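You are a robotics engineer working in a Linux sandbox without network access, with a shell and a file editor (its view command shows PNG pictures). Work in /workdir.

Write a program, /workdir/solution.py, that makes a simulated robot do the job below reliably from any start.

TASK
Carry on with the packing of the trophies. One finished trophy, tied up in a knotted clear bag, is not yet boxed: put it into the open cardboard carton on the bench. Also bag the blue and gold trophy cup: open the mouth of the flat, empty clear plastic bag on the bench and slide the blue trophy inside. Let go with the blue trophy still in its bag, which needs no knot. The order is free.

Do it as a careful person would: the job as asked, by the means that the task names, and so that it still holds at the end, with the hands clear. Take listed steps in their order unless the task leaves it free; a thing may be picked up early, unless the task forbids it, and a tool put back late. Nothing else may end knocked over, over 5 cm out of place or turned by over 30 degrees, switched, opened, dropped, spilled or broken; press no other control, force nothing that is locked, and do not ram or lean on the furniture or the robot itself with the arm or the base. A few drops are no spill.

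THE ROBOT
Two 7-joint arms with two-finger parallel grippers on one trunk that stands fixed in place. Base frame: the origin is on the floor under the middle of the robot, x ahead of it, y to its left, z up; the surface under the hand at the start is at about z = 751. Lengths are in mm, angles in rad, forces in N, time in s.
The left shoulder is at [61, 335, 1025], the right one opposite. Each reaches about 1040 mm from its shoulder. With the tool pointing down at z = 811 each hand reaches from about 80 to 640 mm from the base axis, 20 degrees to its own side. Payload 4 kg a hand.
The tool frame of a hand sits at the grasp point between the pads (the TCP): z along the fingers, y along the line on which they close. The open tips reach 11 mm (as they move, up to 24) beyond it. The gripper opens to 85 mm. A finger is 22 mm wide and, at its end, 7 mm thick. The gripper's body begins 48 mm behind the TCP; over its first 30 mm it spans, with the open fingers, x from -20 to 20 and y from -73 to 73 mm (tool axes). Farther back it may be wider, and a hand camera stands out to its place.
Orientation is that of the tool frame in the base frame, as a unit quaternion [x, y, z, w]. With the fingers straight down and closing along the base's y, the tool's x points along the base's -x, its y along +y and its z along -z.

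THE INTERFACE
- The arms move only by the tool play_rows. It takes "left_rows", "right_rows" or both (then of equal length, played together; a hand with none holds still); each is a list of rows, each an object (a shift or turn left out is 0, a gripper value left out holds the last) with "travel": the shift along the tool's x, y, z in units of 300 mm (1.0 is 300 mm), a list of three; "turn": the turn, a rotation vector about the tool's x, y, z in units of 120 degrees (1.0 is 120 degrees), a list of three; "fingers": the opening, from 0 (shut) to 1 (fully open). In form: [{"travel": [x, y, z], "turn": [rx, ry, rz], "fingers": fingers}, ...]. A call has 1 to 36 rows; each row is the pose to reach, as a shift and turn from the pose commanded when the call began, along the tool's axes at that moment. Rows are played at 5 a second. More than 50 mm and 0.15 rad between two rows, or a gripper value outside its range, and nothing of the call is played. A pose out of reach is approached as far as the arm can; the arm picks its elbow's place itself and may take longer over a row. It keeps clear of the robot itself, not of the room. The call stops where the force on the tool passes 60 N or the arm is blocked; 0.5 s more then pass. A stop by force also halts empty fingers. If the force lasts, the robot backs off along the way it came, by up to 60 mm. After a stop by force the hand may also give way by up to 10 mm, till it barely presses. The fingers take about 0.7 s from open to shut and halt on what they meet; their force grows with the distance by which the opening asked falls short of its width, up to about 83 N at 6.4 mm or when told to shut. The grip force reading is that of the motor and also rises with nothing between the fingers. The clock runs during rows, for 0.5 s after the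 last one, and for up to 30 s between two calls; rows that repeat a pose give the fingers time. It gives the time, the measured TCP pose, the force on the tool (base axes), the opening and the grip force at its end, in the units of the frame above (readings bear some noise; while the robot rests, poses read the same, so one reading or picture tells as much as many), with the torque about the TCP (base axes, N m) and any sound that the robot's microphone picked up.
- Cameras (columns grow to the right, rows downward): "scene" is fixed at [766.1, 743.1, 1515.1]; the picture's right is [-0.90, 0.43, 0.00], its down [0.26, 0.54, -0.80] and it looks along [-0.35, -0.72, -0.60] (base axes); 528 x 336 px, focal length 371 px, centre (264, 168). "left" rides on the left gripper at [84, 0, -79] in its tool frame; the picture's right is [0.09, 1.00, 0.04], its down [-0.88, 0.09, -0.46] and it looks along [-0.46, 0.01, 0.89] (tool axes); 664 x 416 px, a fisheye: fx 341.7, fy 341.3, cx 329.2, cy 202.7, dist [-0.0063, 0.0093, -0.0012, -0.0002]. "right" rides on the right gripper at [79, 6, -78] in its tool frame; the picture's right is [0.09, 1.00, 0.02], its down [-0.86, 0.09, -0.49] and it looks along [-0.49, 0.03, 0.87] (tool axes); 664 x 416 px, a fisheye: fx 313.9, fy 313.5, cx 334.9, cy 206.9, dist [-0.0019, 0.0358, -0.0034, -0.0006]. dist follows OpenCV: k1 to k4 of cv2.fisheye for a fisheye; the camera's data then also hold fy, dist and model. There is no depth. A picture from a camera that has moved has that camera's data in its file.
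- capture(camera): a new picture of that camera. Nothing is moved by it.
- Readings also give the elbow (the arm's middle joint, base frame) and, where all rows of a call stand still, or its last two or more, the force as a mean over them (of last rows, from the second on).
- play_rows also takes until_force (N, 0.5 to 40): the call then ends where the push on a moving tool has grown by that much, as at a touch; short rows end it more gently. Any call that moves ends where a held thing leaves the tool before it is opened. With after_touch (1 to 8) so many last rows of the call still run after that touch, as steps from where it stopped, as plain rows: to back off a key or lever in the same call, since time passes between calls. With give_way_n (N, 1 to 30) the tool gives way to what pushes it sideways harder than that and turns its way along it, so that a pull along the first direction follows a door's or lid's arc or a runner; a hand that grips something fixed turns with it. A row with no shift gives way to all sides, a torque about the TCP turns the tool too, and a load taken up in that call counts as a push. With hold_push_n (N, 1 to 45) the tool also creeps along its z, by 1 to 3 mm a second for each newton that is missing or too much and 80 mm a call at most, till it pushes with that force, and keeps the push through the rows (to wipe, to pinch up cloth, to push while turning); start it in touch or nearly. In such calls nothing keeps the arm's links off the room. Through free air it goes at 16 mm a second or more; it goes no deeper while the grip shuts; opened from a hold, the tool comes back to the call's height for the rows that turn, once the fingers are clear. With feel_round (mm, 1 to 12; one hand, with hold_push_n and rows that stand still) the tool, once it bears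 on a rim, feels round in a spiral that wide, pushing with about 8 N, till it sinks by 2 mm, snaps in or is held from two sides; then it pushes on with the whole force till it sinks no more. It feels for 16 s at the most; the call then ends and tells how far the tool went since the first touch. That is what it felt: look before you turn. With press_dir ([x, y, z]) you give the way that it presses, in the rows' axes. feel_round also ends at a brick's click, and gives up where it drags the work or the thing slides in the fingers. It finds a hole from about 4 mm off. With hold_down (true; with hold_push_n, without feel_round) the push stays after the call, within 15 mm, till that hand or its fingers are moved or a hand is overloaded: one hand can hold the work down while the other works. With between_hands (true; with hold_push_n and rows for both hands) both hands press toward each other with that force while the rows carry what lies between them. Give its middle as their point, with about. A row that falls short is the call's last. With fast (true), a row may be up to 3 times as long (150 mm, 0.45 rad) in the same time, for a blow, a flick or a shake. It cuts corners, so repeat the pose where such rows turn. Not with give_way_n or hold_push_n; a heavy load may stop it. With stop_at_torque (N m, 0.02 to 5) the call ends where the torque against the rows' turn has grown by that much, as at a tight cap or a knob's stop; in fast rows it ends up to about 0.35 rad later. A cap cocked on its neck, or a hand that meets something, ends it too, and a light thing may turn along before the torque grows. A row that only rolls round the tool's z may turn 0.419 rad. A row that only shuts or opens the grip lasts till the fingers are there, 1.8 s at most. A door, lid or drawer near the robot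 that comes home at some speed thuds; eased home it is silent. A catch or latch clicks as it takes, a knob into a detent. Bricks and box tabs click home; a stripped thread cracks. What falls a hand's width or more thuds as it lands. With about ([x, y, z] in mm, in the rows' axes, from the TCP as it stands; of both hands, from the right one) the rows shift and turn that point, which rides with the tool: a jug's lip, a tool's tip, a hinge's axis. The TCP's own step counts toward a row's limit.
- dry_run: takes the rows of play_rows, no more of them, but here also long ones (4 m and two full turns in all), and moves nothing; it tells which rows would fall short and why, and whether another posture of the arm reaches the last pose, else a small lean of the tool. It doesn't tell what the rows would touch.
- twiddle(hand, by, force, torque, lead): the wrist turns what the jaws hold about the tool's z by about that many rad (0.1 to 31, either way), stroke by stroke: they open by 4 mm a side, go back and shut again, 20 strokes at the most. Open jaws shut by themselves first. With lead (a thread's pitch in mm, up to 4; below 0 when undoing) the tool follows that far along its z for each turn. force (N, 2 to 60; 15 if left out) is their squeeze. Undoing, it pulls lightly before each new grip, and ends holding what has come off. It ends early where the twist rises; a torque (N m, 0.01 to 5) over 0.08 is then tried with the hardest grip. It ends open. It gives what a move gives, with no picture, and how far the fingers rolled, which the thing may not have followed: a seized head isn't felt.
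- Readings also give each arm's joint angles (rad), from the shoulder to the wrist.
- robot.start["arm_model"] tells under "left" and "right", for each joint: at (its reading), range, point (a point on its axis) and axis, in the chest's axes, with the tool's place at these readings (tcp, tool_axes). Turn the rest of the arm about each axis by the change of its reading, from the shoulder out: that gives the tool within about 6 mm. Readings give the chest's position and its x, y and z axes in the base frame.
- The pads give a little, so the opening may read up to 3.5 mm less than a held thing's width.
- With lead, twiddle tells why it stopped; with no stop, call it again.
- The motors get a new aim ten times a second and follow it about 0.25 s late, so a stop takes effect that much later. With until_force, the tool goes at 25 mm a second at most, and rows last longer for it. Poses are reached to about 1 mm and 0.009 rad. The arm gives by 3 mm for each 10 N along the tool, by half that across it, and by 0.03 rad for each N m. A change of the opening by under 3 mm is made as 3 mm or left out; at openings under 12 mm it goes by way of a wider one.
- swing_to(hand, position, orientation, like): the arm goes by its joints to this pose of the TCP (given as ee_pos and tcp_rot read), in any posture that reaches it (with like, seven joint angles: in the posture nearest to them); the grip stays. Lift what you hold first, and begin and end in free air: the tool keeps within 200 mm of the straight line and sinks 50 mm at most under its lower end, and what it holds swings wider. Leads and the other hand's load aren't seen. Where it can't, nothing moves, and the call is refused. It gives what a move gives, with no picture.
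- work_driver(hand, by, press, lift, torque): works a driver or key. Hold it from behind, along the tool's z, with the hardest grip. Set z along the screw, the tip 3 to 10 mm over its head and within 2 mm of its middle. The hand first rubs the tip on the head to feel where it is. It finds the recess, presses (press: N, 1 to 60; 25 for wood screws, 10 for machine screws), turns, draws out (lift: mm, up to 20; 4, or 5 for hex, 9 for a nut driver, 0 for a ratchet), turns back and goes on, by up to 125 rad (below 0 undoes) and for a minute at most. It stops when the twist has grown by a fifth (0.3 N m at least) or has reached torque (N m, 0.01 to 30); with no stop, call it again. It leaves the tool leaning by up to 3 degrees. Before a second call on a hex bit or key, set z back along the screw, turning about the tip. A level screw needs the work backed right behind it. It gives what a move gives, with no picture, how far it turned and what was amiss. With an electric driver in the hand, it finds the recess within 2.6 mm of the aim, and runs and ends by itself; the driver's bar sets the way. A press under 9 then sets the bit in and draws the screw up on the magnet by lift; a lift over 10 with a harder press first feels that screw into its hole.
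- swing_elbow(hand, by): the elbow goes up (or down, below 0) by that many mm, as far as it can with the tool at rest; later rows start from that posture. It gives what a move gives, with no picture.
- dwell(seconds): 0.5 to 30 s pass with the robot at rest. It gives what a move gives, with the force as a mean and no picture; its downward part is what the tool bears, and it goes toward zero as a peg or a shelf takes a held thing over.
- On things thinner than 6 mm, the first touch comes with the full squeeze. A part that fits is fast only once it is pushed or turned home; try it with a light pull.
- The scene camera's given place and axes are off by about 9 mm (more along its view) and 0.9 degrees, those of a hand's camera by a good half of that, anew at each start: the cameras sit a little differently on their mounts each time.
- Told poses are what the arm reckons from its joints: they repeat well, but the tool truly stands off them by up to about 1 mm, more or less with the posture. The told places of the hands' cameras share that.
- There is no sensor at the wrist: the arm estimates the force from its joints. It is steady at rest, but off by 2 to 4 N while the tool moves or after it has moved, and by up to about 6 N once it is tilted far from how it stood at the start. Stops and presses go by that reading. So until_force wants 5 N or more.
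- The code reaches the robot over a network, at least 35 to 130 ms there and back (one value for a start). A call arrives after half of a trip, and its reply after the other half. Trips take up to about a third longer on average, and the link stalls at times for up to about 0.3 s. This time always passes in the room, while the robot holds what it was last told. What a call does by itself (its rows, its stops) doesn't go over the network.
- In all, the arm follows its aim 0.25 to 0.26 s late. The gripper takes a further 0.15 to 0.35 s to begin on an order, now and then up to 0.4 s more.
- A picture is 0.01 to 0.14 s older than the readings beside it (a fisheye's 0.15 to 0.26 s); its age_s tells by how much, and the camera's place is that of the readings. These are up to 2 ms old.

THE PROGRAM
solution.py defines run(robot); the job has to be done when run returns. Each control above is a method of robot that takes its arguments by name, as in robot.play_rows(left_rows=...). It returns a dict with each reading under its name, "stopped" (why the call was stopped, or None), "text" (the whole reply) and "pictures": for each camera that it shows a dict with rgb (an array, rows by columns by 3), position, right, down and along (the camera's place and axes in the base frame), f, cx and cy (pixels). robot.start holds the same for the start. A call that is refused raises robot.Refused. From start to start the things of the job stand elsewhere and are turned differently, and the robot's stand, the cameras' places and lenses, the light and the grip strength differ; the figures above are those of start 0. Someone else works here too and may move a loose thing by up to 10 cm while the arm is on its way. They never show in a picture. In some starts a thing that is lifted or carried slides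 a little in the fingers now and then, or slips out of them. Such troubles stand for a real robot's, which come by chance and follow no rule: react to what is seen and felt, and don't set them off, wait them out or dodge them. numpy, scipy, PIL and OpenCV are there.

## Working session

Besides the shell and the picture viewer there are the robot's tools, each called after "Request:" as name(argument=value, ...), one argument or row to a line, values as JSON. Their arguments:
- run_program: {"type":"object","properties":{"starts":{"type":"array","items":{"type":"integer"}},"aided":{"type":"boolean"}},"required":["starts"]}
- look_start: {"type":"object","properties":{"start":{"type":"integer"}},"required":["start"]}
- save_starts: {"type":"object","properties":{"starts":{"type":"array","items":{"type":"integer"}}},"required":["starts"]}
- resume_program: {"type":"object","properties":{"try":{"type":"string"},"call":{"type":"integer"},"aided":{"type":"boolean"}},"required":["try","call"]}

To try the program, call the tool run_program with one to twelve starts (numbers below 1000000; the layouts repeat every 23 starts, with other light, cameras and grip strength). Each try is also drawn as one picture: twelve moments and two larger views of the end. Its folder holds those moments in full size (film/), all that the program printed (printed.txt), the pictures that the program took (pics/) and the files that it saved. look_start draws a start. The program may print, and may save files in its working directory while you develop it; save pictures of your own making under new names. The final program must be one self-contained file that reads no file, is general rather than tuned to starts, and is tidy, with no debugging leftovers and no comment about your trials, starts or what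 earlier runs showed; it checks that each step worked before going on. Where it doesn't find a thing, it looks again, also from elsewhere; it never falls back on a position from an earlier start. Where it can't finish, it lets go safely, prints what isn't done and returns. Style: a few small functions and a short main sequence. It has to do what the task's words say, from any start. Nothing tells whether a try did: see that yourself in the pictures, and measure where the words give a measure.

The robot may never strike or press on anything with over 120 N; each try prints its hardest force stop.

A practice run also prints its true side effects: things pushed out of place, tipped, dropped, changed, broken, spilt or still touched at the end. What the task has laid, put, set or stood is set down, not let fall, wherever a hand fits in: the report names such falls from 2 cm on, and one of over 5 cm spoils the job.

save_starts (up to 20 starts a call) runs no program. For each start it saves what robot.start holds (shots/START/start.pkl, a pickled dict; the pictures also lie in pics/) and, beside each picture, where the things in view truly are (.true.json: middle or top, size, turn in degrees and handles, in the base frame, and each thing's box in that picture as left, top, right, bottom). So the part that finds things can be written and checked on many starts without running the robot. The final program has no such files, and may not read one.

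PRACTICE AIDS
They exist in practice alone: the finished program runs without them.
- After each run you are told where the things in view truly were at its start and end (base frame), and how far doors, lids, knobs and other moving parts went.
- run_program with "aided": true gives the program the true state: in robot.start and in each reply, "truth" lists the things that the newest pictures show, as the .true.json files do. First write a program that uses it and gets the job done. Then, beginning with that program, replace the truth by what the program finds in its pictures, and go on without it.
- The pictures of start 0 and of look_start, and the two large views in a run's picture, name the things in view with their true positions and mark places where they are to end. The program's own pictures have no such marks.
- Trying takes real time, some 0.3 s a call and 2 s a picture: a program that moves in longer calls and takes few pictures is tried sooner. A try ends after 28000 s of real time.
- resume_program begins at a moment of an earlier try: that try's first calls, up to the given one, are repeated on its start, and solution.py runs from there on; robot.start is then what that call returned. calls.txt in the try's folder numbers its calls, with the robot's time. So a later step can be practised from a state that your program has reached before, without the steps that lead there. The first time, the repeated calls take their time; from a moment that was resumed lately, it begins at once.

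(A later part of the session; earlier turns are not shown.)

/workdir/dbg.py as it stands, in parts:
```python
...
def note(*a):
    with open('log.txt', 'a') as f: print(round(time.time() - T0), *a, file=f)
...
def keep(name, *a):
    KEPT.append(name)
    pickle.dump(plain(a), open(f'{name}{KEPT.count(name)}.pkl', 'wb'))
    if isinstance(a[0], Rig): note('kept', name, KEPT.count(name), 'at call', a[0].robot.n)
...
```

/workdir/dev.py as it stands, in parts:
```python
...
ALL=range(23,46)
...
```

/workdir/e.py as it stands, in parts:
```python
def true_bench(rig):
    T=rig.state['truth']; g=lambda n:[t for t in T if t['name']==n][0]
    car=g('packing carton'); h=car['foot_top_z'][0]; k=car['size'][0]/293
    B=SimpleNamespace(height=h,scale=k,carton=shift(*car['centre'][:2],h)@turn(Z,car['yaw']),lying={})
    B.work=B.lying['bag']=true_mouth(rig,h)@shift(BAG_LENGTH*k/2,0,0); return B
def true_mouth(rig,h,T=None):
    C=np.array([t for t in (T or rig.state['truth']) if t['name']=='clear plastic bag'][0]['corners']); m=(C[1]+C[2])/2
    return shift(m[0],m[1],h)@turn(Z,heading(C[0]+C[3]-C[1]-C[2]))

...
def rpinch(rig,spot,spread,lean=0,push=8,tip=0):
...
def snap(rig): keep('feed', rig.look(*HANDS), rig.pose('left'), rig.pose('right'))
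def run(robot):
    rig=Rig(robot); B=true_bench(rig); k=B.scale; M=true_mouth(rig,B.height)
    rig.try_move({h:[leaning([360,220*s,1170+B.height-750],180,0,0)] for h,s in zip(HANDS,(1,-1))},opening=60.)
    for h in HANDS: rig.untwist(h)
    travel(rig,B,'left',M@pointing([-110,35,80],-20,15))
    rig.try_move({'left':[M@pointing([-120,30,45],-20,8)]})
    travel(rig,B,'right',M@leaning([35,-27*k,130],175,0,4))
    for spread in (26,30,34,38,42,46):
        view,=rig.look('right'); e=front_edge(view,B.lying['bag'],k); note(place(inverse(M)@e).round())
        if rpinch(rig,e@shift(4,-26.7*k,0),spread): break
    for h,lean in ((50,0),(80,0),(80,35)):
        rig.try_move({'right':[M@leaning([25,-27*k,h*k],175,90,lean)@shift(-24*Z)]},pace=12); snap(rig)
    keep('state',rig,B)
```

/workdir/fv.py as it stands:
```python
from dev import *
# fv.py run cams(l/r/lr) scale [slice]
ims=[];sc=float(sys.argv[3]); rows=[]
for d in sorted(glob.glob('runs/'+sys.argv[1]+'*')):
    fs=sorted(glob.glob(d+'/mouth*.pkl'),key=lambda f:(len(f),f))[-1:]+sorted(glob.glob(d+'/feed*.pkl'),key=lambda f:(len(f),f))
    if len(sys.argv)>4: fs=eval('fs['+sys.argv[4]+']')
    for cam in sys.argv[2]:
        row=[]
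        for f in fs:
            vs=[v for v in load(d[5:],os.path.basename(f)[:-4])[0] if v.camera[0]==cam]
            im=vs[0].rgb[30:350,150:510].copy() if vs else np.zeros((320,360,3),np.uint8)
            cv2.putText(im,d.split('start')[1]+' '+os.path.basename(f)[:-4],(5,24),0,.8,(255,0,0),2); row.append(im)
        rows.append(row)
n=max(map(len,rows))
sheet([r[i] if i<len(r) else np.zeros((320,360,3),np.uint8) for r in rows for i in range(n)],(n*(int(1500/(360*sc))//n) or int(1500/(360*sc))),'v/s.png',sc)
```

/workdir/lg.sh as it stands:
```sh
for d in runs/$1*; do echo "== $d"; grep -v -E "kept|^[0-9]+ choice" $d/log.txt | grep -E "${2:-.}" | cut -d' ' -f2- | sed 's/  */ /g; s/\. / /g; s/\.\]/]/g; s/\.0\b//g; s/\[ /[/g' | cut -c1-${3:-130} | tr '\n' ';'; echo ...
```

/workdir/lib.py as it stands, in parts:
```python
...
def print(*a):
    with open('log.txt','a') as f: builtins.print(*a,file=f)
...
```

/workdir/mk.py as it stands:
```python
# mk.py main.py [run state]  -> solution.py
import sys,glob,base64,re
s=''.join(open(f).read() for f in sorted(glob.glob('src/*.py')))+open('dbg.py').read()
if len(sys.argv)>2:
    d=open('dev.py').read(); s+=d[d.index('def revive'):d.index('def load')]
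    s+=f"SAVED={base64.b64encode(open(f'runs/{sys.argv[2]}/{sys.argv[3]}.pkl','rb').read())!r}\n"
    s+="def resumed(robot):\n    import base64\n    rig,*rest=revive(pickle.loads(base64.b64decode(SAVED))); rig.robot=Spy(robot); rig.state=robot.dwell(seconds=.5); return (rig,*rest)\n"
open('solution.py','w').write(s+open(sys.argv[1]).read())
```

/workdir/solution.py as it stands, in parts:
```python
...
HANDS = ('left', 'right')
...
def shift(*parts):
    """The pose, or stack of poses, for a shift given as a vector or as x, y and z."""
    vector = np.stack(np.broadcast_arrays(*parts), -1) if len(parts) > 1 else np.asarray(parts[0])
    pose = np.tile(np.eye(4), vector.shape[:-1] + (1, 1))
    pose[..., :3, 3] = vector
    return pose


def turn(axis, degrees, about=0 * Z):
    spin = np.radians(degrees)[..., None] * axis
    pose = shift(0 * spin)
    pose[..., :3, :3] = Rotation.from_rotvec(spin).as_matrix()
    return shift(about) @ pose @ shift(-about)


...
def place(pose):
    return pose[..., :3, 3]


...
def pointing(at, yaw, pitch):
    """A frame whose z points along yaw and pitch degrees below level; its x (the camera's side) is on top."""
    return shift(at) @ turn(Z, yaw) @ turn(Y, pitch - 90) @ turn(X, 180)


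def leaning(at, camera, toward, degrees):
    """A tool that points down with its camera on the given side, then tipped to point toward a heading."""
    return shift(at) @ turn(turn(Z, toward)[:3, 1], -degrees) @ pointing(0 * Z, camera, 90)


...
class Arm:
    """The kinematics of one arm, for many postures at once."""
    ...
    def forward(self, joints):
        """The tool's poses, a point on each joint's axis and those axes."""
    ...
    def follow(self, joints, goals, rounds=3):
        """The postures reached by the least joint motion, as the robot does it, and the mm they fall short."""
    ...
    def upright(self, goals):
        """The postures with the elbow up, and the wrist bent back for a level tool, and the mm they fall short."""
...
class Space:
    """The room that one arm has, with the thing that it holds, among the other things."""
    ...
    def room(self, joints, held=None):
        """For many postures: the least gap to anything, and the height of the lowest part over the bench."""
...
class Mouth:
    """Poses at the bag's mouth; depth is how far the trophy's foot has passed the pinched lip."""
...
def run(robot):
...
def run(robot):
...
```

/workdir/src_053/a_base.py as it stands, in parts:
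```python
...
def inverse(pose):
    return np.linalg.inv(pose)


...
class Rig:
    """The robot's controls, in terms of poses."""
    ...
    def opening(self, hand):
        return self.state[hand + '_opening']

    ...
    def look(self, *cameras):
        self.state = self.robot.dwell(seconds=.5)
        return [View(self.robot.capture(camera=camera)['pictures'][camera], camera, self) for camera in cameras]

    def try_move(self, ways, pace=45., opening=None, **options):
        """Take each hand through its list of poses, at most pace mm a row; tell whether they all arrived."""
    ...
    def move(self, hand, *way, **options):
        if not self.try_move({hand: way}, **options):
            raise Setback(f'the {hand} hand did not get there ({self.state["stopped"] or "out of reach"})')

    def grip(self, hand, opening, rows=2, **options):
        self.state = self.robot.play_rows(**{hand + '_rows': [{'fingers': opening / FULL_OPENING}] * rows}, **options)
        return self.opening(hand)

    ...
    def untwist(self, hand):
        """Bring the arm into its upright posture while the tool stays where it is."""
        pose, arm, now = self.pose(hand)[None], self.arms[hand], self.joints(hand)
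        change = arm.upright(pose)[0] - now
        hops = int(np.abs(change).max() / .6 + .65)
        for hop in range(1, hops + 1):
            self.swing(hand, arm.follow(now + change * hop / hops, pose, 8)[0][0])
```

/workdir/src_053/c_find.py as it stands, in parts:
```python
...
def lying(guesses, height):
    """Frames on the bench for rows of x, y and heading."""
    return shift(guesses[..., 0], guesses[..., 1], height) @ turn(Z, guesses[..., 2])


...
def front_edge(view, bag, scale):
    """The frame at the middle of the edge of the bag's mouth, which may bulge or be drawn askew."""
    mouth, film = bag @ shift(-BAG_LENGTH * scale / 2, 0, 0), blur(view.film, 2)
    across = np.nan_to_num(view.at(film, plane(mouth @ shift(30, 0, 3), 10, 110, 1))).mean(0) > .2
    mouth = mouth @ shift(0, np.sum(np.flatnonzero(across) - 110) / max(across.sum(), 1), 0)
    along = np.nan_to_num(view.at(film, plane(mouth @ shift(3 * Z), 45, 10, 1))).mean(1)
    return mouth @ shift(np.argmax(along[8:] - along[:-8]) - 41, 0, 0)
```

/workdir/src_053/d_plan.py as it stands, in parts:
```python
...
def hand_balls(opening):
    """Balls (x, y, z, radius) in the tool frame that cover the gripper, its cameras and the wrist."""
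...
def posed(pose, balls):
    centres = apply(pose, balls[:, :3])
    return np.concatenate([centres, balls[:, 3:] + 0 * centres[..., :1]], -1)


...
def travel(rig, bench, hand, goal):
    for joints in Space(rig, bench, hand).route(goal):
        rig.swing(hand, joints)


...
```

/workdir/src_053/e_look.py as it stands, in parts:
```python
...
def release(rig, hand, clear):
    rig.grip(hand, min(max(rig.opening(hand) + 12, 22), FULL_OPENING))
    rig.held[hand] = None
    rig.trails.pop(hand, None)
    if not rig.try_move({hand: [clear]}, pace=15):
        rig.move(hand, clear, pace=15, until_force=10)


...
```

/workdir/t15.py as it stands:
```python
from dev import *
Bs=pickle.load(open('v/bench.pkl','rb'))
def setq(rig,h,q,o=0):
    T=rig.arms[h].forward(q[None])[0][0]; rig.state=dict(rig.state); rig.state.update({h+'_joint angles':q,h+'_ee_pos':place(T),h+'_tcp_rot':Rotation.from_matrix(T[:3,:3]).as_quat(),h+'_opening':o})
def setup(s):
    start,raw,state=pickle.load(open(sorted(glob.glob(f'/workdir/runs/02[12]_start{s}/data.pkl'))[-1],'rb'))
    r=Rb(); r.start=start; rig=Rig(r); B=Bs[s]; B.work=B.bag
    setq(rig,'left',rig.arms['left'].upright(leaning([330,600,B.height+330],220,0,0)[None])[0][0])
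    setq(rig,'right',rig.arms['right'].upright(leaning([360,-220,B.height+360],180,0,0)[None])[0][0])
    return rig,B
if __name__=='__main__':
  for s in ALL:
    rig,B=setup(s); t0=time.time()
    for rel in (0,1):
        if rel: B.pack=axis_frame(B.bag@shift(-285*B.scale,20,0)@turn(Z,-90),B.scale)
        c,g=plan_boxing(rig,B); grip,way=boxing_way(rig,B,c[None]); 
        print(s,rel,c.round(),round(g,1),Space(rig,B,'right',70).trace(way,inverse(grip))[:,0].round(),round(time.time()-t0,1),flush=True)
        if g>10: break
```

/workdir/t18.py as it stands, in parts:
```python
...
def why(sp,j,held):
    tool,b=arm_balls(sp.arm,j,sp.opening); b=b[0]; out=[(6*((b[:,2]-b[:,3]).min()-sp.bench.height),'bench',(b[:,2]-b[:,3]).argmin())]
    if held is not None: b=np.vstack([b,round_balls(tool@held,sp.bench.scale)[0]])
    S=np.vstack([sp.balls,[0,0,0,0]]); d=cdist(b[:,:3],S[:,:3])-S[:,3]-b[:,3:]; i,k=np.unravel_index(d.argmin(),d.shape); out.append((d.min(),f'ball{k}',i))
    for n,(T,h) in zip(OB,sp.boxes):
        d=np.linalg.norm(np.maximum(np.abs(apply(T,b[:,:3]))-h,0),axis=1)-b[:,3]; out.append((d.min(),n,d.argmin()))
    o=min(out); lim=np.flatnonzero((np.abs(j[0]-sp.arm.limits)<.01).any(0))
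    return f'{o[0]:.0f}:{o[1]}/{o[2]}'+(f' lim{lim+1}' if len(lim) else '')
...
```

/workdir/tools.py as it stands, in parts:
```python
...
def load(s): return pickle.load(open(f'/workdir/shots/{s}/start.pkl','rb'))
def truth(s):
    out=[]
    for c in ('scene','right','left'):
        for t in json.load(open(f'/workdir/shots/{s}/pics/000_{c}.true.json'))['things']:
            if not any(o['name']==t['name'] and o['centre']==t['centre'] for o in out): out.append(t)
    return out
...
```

View /workdir/v/s.png

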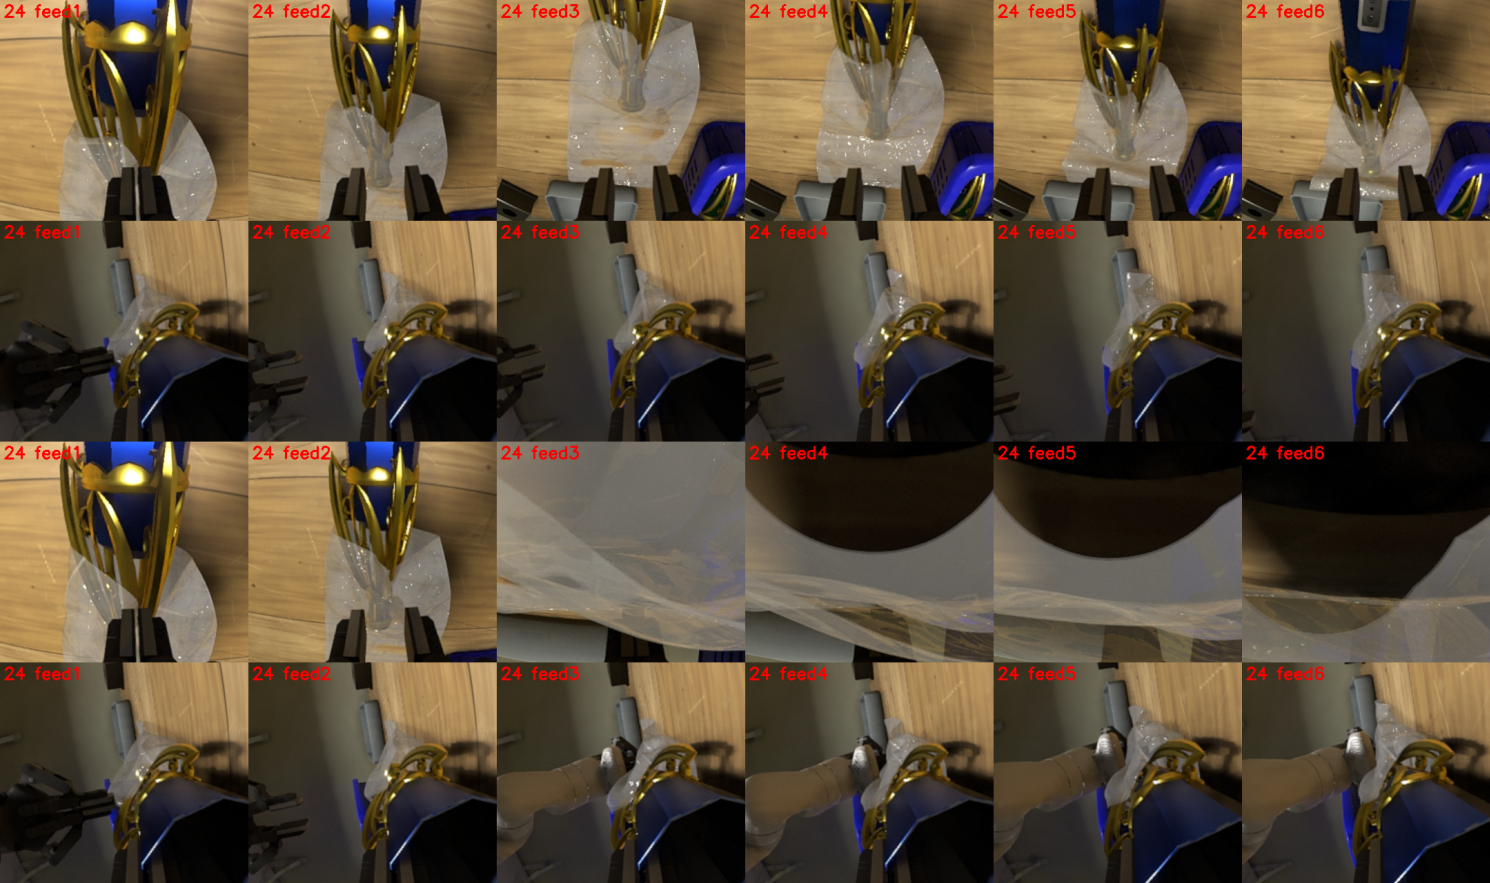

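```bash
cd /workdir && sed -i '2a if os.path.exists("v/s.png"): os.remove("v/s.png")' fv.py && cat > fake.py <<'E'
# fake.py START...: kinematic dry run of solution.py
import sys,pickle,runpy,os,glob,numpy as np,traceback
from tools import truth
os.makedirs('/tmp/fk',exist_ok=True); os.chdir('/tmp/fk')
S=runpy.run_path('/workdir/solution.py'); globals().update({k:v for k,v in S.items() if k[0]!='_'})
class Fake:
    class Refused(Exception): pass
    def __init__(s,n):
        s.start=pickle.load(open(f'/workdir/shots/{n}/start.pkl','rb')); s.start['truth']=truth(n); s.st=dict(s.start); s.st['stopped']=None
        s.A={h:Arm(s.start,h) for h in HANDS}
    def put(s,h,q,T):
        q,e=s.A[h].follow(np.array([q]),T[None],6); P=s.A[h].forward(q)[0][0]
        if e[0]>3: print('short',h,e.round(),q.round(1))
        s.st={**s.st,h+'_joint angles':q[0],h+'_ee_pos':place(P),h+'_tcp_rot':Rotation.from_matrix(P[:3,:3]).as_quat()}
    def pose(s,h): return s.A[h].forward(np.array([s.st[h+'_joint angles']]))[0][0]
    def play_rows(s,**k):
        for h in HANDS:
            T=s.pose(h)
            for r in k.get(h+'_rows',[]):
                v=np.array(r.get('turn',[0,0,0.])); s.put(h,s.st[h+'_joint angles'],T@shift(300*np.array(r.get('travel',[0,0,0.])))@turn(v,120.))
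                if 'fingers' in r: s.st[h+'_opening']=max(85*r['fingers'],1.5)
        return s.st
    def swing_to(s,hand,position,orientation,like):
        T=shift(position); T[:3,:3]=Rotation.from_quat(orientation).as_matrix(); s.put(hand,like,T); return s.st
    def dwell(s,**k): return s.st
    def capture(s,camera): return s.start
for n in sys.argv[1:]:
    try: f=Fake(int(n)); run(f); print(n,'ok',*[np.round(f.st[h+'_joint angles'],1) for h in HANDS])
    except Exception: print(n,''.join(traceback.format_exc().splitlines(True)[4:6]+traceback.format_exc().splitlines(True)[-1:]))
E
ls shots | tr '\n' ' '; cat > t31.py <<'E'
from t15 import *
def gap(a,b): return (cdist(a[:,:3],b[:,:3])-a[:,3:]-b[:,3]).min()
for s in ALL:
    rig,B=setup(s); B.lying=dict(bag=B.bag,trophy=B.trophy); M=Mouth(B).lip; k=B.scale; out=[]
    R=Space(rig,B,'right',30); L=Space(rig,B,'left',40); L.balls=L.things
    G=[M@leaning([35,-27*k,130],175,0,4)]+[M@leaning([x,-27*k,h],175,t,l)@shift(-24*Z) for x,h,t,l in ((0,0,0,0),(0,0,0,14),(25,80*k,0,0),(25,80*k,90,20),(25,80*k,90,35))]
    q,sh=R.arm.upright(np.array(G)); print(s,'R',np.where(sh>2,-sh,R.room(q)[0].clip(0,99)).astype(int),q[1,6].round(1),end=' ')
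    G=[M@shift(20,0,60*k)@turn(X,-b)@pointing(0*Z,y,p)@turn(Z,-90)@shift(-d*Z) for b,y,p in ((30,0,45),(30,0,30),(45,0,45)) for d in (60,0)]+[M@leaning([30,0,130],90,0,l) for l in (0,30)]
    q,sh=L.arm.upright(np.array(G)); print('L',np.where(sh>2,-sh,L.room(q)[0].clip(0,99)).astype(int),q[[1,-2],4:].round(1).tolist())
E
python t31.py
```

```text
0 1 10 11 12 13 14 15 16 17 18 19 2 20 21 22 23 24 25 26 27 28 29 3 30 31 32 33 34 35 36 37 38 39 4 40 41 42 5 6 7 8 9 23 R [61 21 16 62  1  0] 2.3 L [-47 -41 -57  68 -64  76  87  99] [[3.0, 0.9, 0.9], [0.0, 1.1, -2.0]]
24 R [79 20 16 76 90 -5] 2.4 L [ 99 -11 -56  97  -5  99  93  99] [[-3.0, 0.5, 0.8], [-0.0, 1.4, -2.0]]
25 R [ 81  20  16  78  53 -16] 2.4 L [-37 -36 -64  96 -35  99  94  99] [[3.0, 0.5, 1.0], [-0.0, 1.4, -2.0]]
26 R [ 85  20  16  83  94 -20] 2.3 L [ 99  -8 -48  94  99  97  91  99] [[-3.0, 0.5, 0.8], [-0.0, 1.4, -2.0]]
27 R [-367 -313   16 -363 -117   70] 2.3 L [99 94 95 89 -4 89 76 98] [[-2.3, 0.5, 0.4], [0.0, 1.6, -1.7]]
28 R [ 93  20  16  91  57 -18] 2.3 L [-24 -26  -6  88  99  92  88  99] [[3.0, 0.6, 1.0], [0.0, 1.3, -2.0]]
29 R [ 78  20  16  75  88 -17] 2.3 L [ 99  -3 -98  90 -40  94  94  99] [[-3.0, 0.6, 0.8], [-0.0, 1.3, -2.0]]
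30 R [ 99  20  16  97  99 -22] 2.4 L [ 99  99 -42  95 -81  99  96  99] [[2.8, 0.6, 1.0], [-0.0, 1.3, -2.1]]
31 R [ 10  10  16  12   0 -30] 2.4 L [ -2 -10 -24  93 -16  97  40  55] [[3.0, 0.5, 1.0], [0.0, 1.4, -2.1]]
32 R [85 20 16 82 89 90] 2.3 L [ -78  -39  -87   66 -103   74   91   -9] [[3.0, 1.0, 0.9], [0.0, 1.0, -2.1]]
33 R [70 20 16 67 85 89] 2.4 L [ 99  99 -73  98 -13  99  95  99] [[-3.0, 0.5, 0.8], [-0.0, 1.4, -2.0]]
34 R [ 84  20  16  82  92 -38] 2.3 L [ -91  -40 -152  -55 -144  -47   98   99] [[3.0, 0.8, 0.9], [-0.0, 1.2, -2.0]]
35 R [80 20 16 76 84 84] 2.4 L [-136  -32 -113  -27 -170  -57   95  -13] [[3.0, 1.1, 0.8], [-0.0, 0.9, -2.1]]
36 R [88 21 16 85 91 90] 2.4 L [ -52   82  -49   67 -108   73   91  -22] [[2.9, 1.0, 0.9], [0.0, 1.0, -2.1]]
37 R [ 89  20  16  86  96 -30] 2.4 L [ -42   99 -119  -40 -132  -44   99   99] [[3.0, 0.6, 1.0], [-0.0, 1.3, -2.1]]
38 R [ 94  20  16  92  99 -29] 2.4 L [99 -7 99 92 99 97 88 99] [[3.0, 0.5, 1.0], [0.0, 1.4, -2.1]]
39 R [ 90  21  16  87  95 -31] 2.4 L [-22 -25  96  89  99  94  87  99] [[3.0, 0.5, 1.0], [-0.0, 1.4, -2.0]]
40 R [92 20 16 89 94 93] 2.4 L [ 90  82  -3  68 -40  74  86  97] [[3.0, 0.9, 0.9], [0.0, 1.1, -2.1]]
41 R [25 20 16 28 -5  0] 2.4 L [89 80 73 68 79 73 68 78] [[3.0, 0.8, 0.9], [0.0, 1.2, -2.1]]
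42 R [ 91  20  16  89  98 -29] 2.3 L [ -64  -24 -149  -63 -143  -56   99   99] [[3.0, 0.6, 0.9], [-0.0, 1.2, -2.1]]
43 R [83 20 16 79 87 87] 2.4 L [-132  -33 -114  -31 -185  -68   96  -31] [[3.0, 1.1, 0.8], [-0.0, 1.0, -2.1]]
44 R [ 85  20  16  83  93 -21] 2.4 L [ 99  -8 -42  98 -29  99  94  99] [[3.0, 0.5, 1.0], [0.0, 1.4, -2.1]]
45 R [85 20 16 81 78 18] 2.3 L [-54 -55 -27  66 -22  74  86  97] [[3.0, 0.9, 0.9], [-0.0, 1.1, -2.0]]
```

```bash
cd /workdir && cat > t31.py <<'E'
from t15 import *
s=open('t18.py').read(); exec(s[s.index('OB='):s.index('LOG=')])
for s in (23,25,27,28,31,41,45,33):
    rig,B=setup(s); B.lying=dict(bag=B.bag,trophy=B.trophy); M=Mouth(B).lip; k=B.scale; out=[]; B.height-=50
    R=Space(rig,B,'right',30)
    G=[M@leaning([x,y,h],175,t,l)@shift(-24*Z) for x,y,h,t,l in ((0,-27*k,0,0,0),(0,0,0,0,0),(0,-27*k,0,0,14),(25,-27*k,80*k,0,0),(10,-10,80*k,0,0),(25,-27*k,80*k,0,14),(25,-27*k,80*k,45,20))]
    q,sh=R.arm.upright(np.array(G)); print(s,*[why(R,j[None],None) if e<2 else 'far' for j,e in zip(q,sh)])
E
python t31.py
```

```text
23 69:carton/25 76:colR/0 84:colR/0 62:carton/23 83:carton/23 79:carton/22 48:carton/23
25 79:colR/0 75:colR/0 88:colR/0 79:colR/0 78:colR/0 91:colR/0 80:carton/24
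27 far far 54:colR/0 far far far 70:colR/0
28 88:colR/0 85:colR/0 94:colR/0 91:colR/0 91:colR/0 99:colR/0 104:colR/0
31 10:carton/25 41:carton/25 46:carton/25 13:carton/23 34:carton/23 20:carton/23 -12:carton/23
41 33:carton/16 59:carton/16 42:carton/16 28:carton/16 45:carton/16 30:carton/16 8:carton/23
45 76:colR/0 74:colR/0 81:colR/0 82:colR/0 82:colR/0 89:colR/0 94:colR/0
33 72:colR/0 67:colR/0 83:colR/0 67:colR/0 66:colR/0 85:colR/0 94:colR/0
```

```bash
cd /workdir && python - <<'E'
s=open('e32.py').read(); s=s[:s.index('def run')]
open('e32.py','w').write(s)
open('e33.py','w').write('''
def run(robot):
    rig=Rig(robot); B=true_bench(rig); k=B.scale; M=true_mouth(rig,B.height)
    rig.try_move({h:[leaning([360,220*s,1170+B.height-750],180,0,0)] for h,s in zip(HANDS,(1,-1))},opening=45.)
    for h in HANDS: rig.untwist(h)
    travel(rig,B,'left',M@leaning([-10,150,130],90,-50,15))
    travel(rig,B,'right',M@leaning([35,0,130],175,0,4))
    for spread in (26,30,34,38,42,46):
        view,=rig.look('right'); e=front_edge(view,B.lying['bag'],k); note(place(inverse(M)@e).round())
        if rpinch(rig,e@shift(4,0,0),spread): break
    top=M@shift(30,-10,85*k)
    rig.try_move({'right':[top@leaning(24*Z,175,0,0)]},pace=12)
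    keep('state',rig,B,top)
    g=top@shift(8,33,-28)@turn(X,-35)@leaning(0*Z,90,0,25)@shift(-20*Z)
    rig.move('left',shift(-45,0,0)@g,pace=25); snap(rig)
    rig.move('left',g,pace=12); snap(rig)
    rig.grip('left',0); note(rig.opening('left')); snap(rig)
    release(rig,'right',shift(0,-50,60)@rig.pose('right')); snap(rig)
    rig.try_move({'right':[M@leaning([0,-110,150],200,90,15)],'left':[M@leaning([30,10,24+98*k],90,0,15)]},pace=15); snap(rig)
    keep('state',rig,B,top)
''')
E
cat exp.py e32.py e33.py > e.py; python mk.py e.py; python fake.py 24 35
```

```text
short left [23.] [[ 0.4  0.1 -0.1  1.   0.   2.   2.7]]
short left [51.] [[ 0.3  0.1 -0.   1.   0.   2.   2.8]]
short right [21.] [[ 0.4  0.1  0.   1.  -0.   2.   2.7]]
short right [52.] [[ 0.4  0.1  0.   1.  -0.   2.   2.8]]
short right [10.] [[ 0.3  0.6 -0.3  1.2 -0.1  1.3  3. ]]
24 ok [ 0.7  0.5  0.3  1.4 -0.   1.  -2. ] [ 0.3  0.6 -0.3  1.2 -0.1  1.3  3. ]
short right [7.] [[ 0.3  0.7 -0.3  1.5 -0.   0.9  3. ]]
short right [10.] [[ 0.2  0.7 -0.4  1.5  0.   0.9  3. ]]
35 ok [ 0.   0.7 -0.8  1.8 -2.2 -0.8  0.2] [ 0.2  0.7 -0.4  1.5  0.   0.9  3. ]
```

```bash
cd /workdir && sed -i 's/150\],200,90,15/150],175,90,15/; s/1170+B.height-750/1130+B.height-750/' e33.py; cat exp.py e32.py e33.py > e.py; python mk.py e.py
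```

```text
(no output)
```

Request:
run_program(
  starts=[24,35],
  aided=true,
)

```text
start 24: the program crashed; ended at 64 s after 35 calls; force stops 0; side effects: stock cup lies mostly off the cloth; picture: runs/055_start24/film.png
truly, at the start (base frame, mm): knotted trophy pack middle [386.0, 374.0, 891.0], turned 9.0 degrees; packing carton middle [770.0, -505.0, 945.0], turned -13.0 degrees; trophy cup middle [406.0, -204.0, 901.0], turned 90.0 degrees; clear plastic bag middle [725.0, 93.0, 867.0]; packing carton left flap middle [566.0, -457.0, 1093.0], turned to 125.1 degrees (shut 0.0, open 125.0)
truly, at the end (base frame, mm): knotted trophy pack middle [386.0, 374.0, 891.0], turned 9.0 degrees; packing carton middle [770.0, -505.0, 945.0], turned -13.0 degrees; trophy cup middle [406.0, -204.0, 901.0], turned 90.0 degrees; clear plastic bag middle [696.0, 98.0, 870.0]; trophy cup middle [614.0, 414.0, 901.0], turned -99.0 degrees; trophy cup middle [906.0, 293.0, 910.0], turned 161.0 degrees; shallow crate middle [910.0, 426.0, 923.0], turned 0.0 degrees; trophy cup middle [913.0, 425.0, 909.0], turned -9.0 degrees; trophy lid middle [600.0, 654.0, 882.0], turned 20.0 degrees
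truly, parts that move: packing carton left flap turns from 0 (shut) to 125 (open) degrees: 125.1 at the start, 125.1 to 125.1 on the way, 125.1 at the end; packing carton rear flap turns from 0 (shut) to 110 (open) degrees: 96 at the start, 96 to 96 on the way, 96 at the end
Traceback (most recent call last):
  File "solution.py", line 1208, in run
    if rpinch(rig,e@shift(4,0,0),spread): break
       ~~~~~~^^^^^^^^^^^^^^^^^^^^^^^^^^^
  File "solution.py", line 1192, in rpinch
    rig.move('right', shift((3+.19*lean)*Z)@tool)
    ~~~~~~~~^^^^^^^^^^^^^^^^^^^^^^^^^^^^^^^^^^^^^
  File "solution.py", line 202, in move
    raise Setback(f'the {hand} hand did not get there ({self.state["stopped"] or "out of reach"})')
<run_path>.Setback: the right hand did not get there (out of reach)

start 35: the program ran to its end; ended at 55 s after 39 calls; force stops 0; side effects: bag is still touched; stock cup lies mostly off the cloth; picture: runs/055_start35/film.png
truly, at the start (base frame, mm): knotted trophy pack middle [312.0, 338.0, 764.0], turned 32.0 degrees; packing carton middle [789.0, -457.0, 810.0], turned 5.0 degrees; trophy cup middle [395.0, -156.0, 772.0], turned 97.0 degrees; clear plastic bag middle [638.0, 126.0, 743.0]
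truly, at the end (base frame, mm): knotted trophy pack middle [312.0, 338.0, 764.0], turned 32.0 degrees; packing carton middle [789.0, -457.0, 810.0], turned 5.0 degrees; trophy cup middle [395.0, -156.0, 772.0], turned 97.0 degrees; clear plastic bag middle [629.0, 89.0, 766.0]; trophy cup middle [515.0, 390.0, 772.0], turned -74.0 degrees; trophy cup middle [774.0, 312.0, 780.0], turned -155.0 degrees; weighing tray middle [901.0, 109.0, 760.0], turned 6.0 degrees; shallow crate middle [765.0, 427.0, 791.0], turned 6.0 degrees; trophy cup middle [768.0, 427.0, 779.0], turned -3.0 degrees; packing carton rear flap middle [778.0, -314.0, 953.0], turned to 96.0 degrees (shut 0.0, open 110.0); trophy lid middle [889.0, 324.0, 784.0], turned -155.0 degrees; trophy base middle [920.0, -98.0, 763.0], turned -29.0 degrees
truly, parts that move: packing carton left flap turns from 0 (shut) to 125 (open) degrees: 125 at the start, 125 to 125 on the way, 125 at the end; packing carton rear flap turns from 0 (shut) to 110 (open) degrees: 96 at the start, 96 to 96 on the way, 96 at the end
```

```bash
cd /workdir && bash lg.sh 055; grep -h kept runs/055*/log.txt; python fv.py 055 lr .8
```

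```text
== runs/055_start24
[-10 2 0];pinch 26 1.2 0 17;[-8 32 0];pinch 30 0 0 24;[-17 1 0];pinch 34 0 0 31;[-17 80 0];
== runs/055_start35
[-12 9 0];pinch 26 1.2 1.2 17;1.2;
60 kept state 1 at call 18
137 kept state 2 at call 39
```

View /workdir/v/s.png

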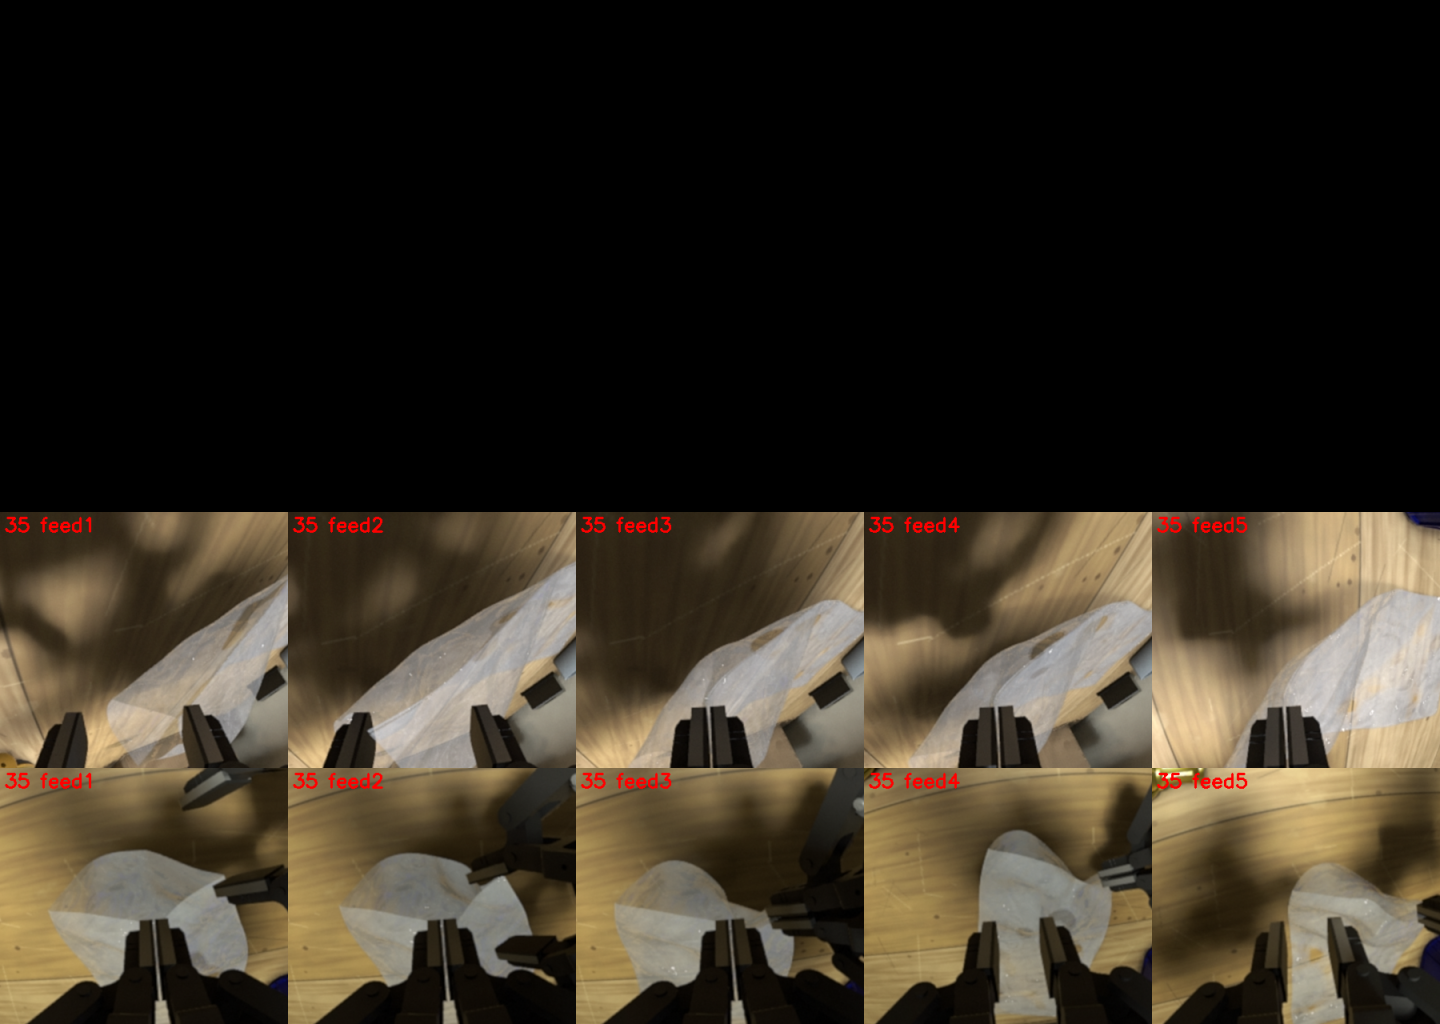

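```bash
cd /workdir && cat > t32.py <<'E'
from dev import *
def gap(a,b): D=cdist(a[:,:3],b[:,:3])-a[:,3:]-b[:,3]; return f'{D.min():.0f}{tuple(map(int,np.unravel_index(D.argmin(),D.shape)))}'
for y,z,b in ((33,-28,35),(24,-16,35),(24,-16,45),(24,-16,55),(26,-20,45)):
    g=shift(8,y,z)@turn(X,-b)@leaning(0*Z,90,0,25)@shift(-20*Z)
    print(y,z,b,*[gap(posed(shift(x,0,0)@g,hand_balls(o)),posed(leaning(0*Z,175,0,l)@shift(-24*Z),hand_balls(ro))) for l in (0,15) for x,o,ro in ((-45,45,0),(0,45,0),(0,0,15))])
E
python t32.py
```

```text
33 -28 35 26(7, 7) 12(8, 7) 10(8, 7) 17(7, 7) -0(8, 7) -2(8, 7)
24 -16 35 14(7, 7) 1(8, 7) -0(8, 7) 3(7, 7) -13(8, 7) -15(8, 7)
24 -16 45 21(4, 4) 15(8, 7) 8(0, 4) 20(4, 4) 4(8, 7) 2(8, 7)
24 -16 55 24(4, 4) 17(0, 4) 9(0, 4) 23(4, 4) 16(0, 4) 9(0, 4)
26 -20 45 24(4, 4) 18(8, 7) 13(0, 4) 23(4, 4) 7(8, 7) 5(8, 7)
```

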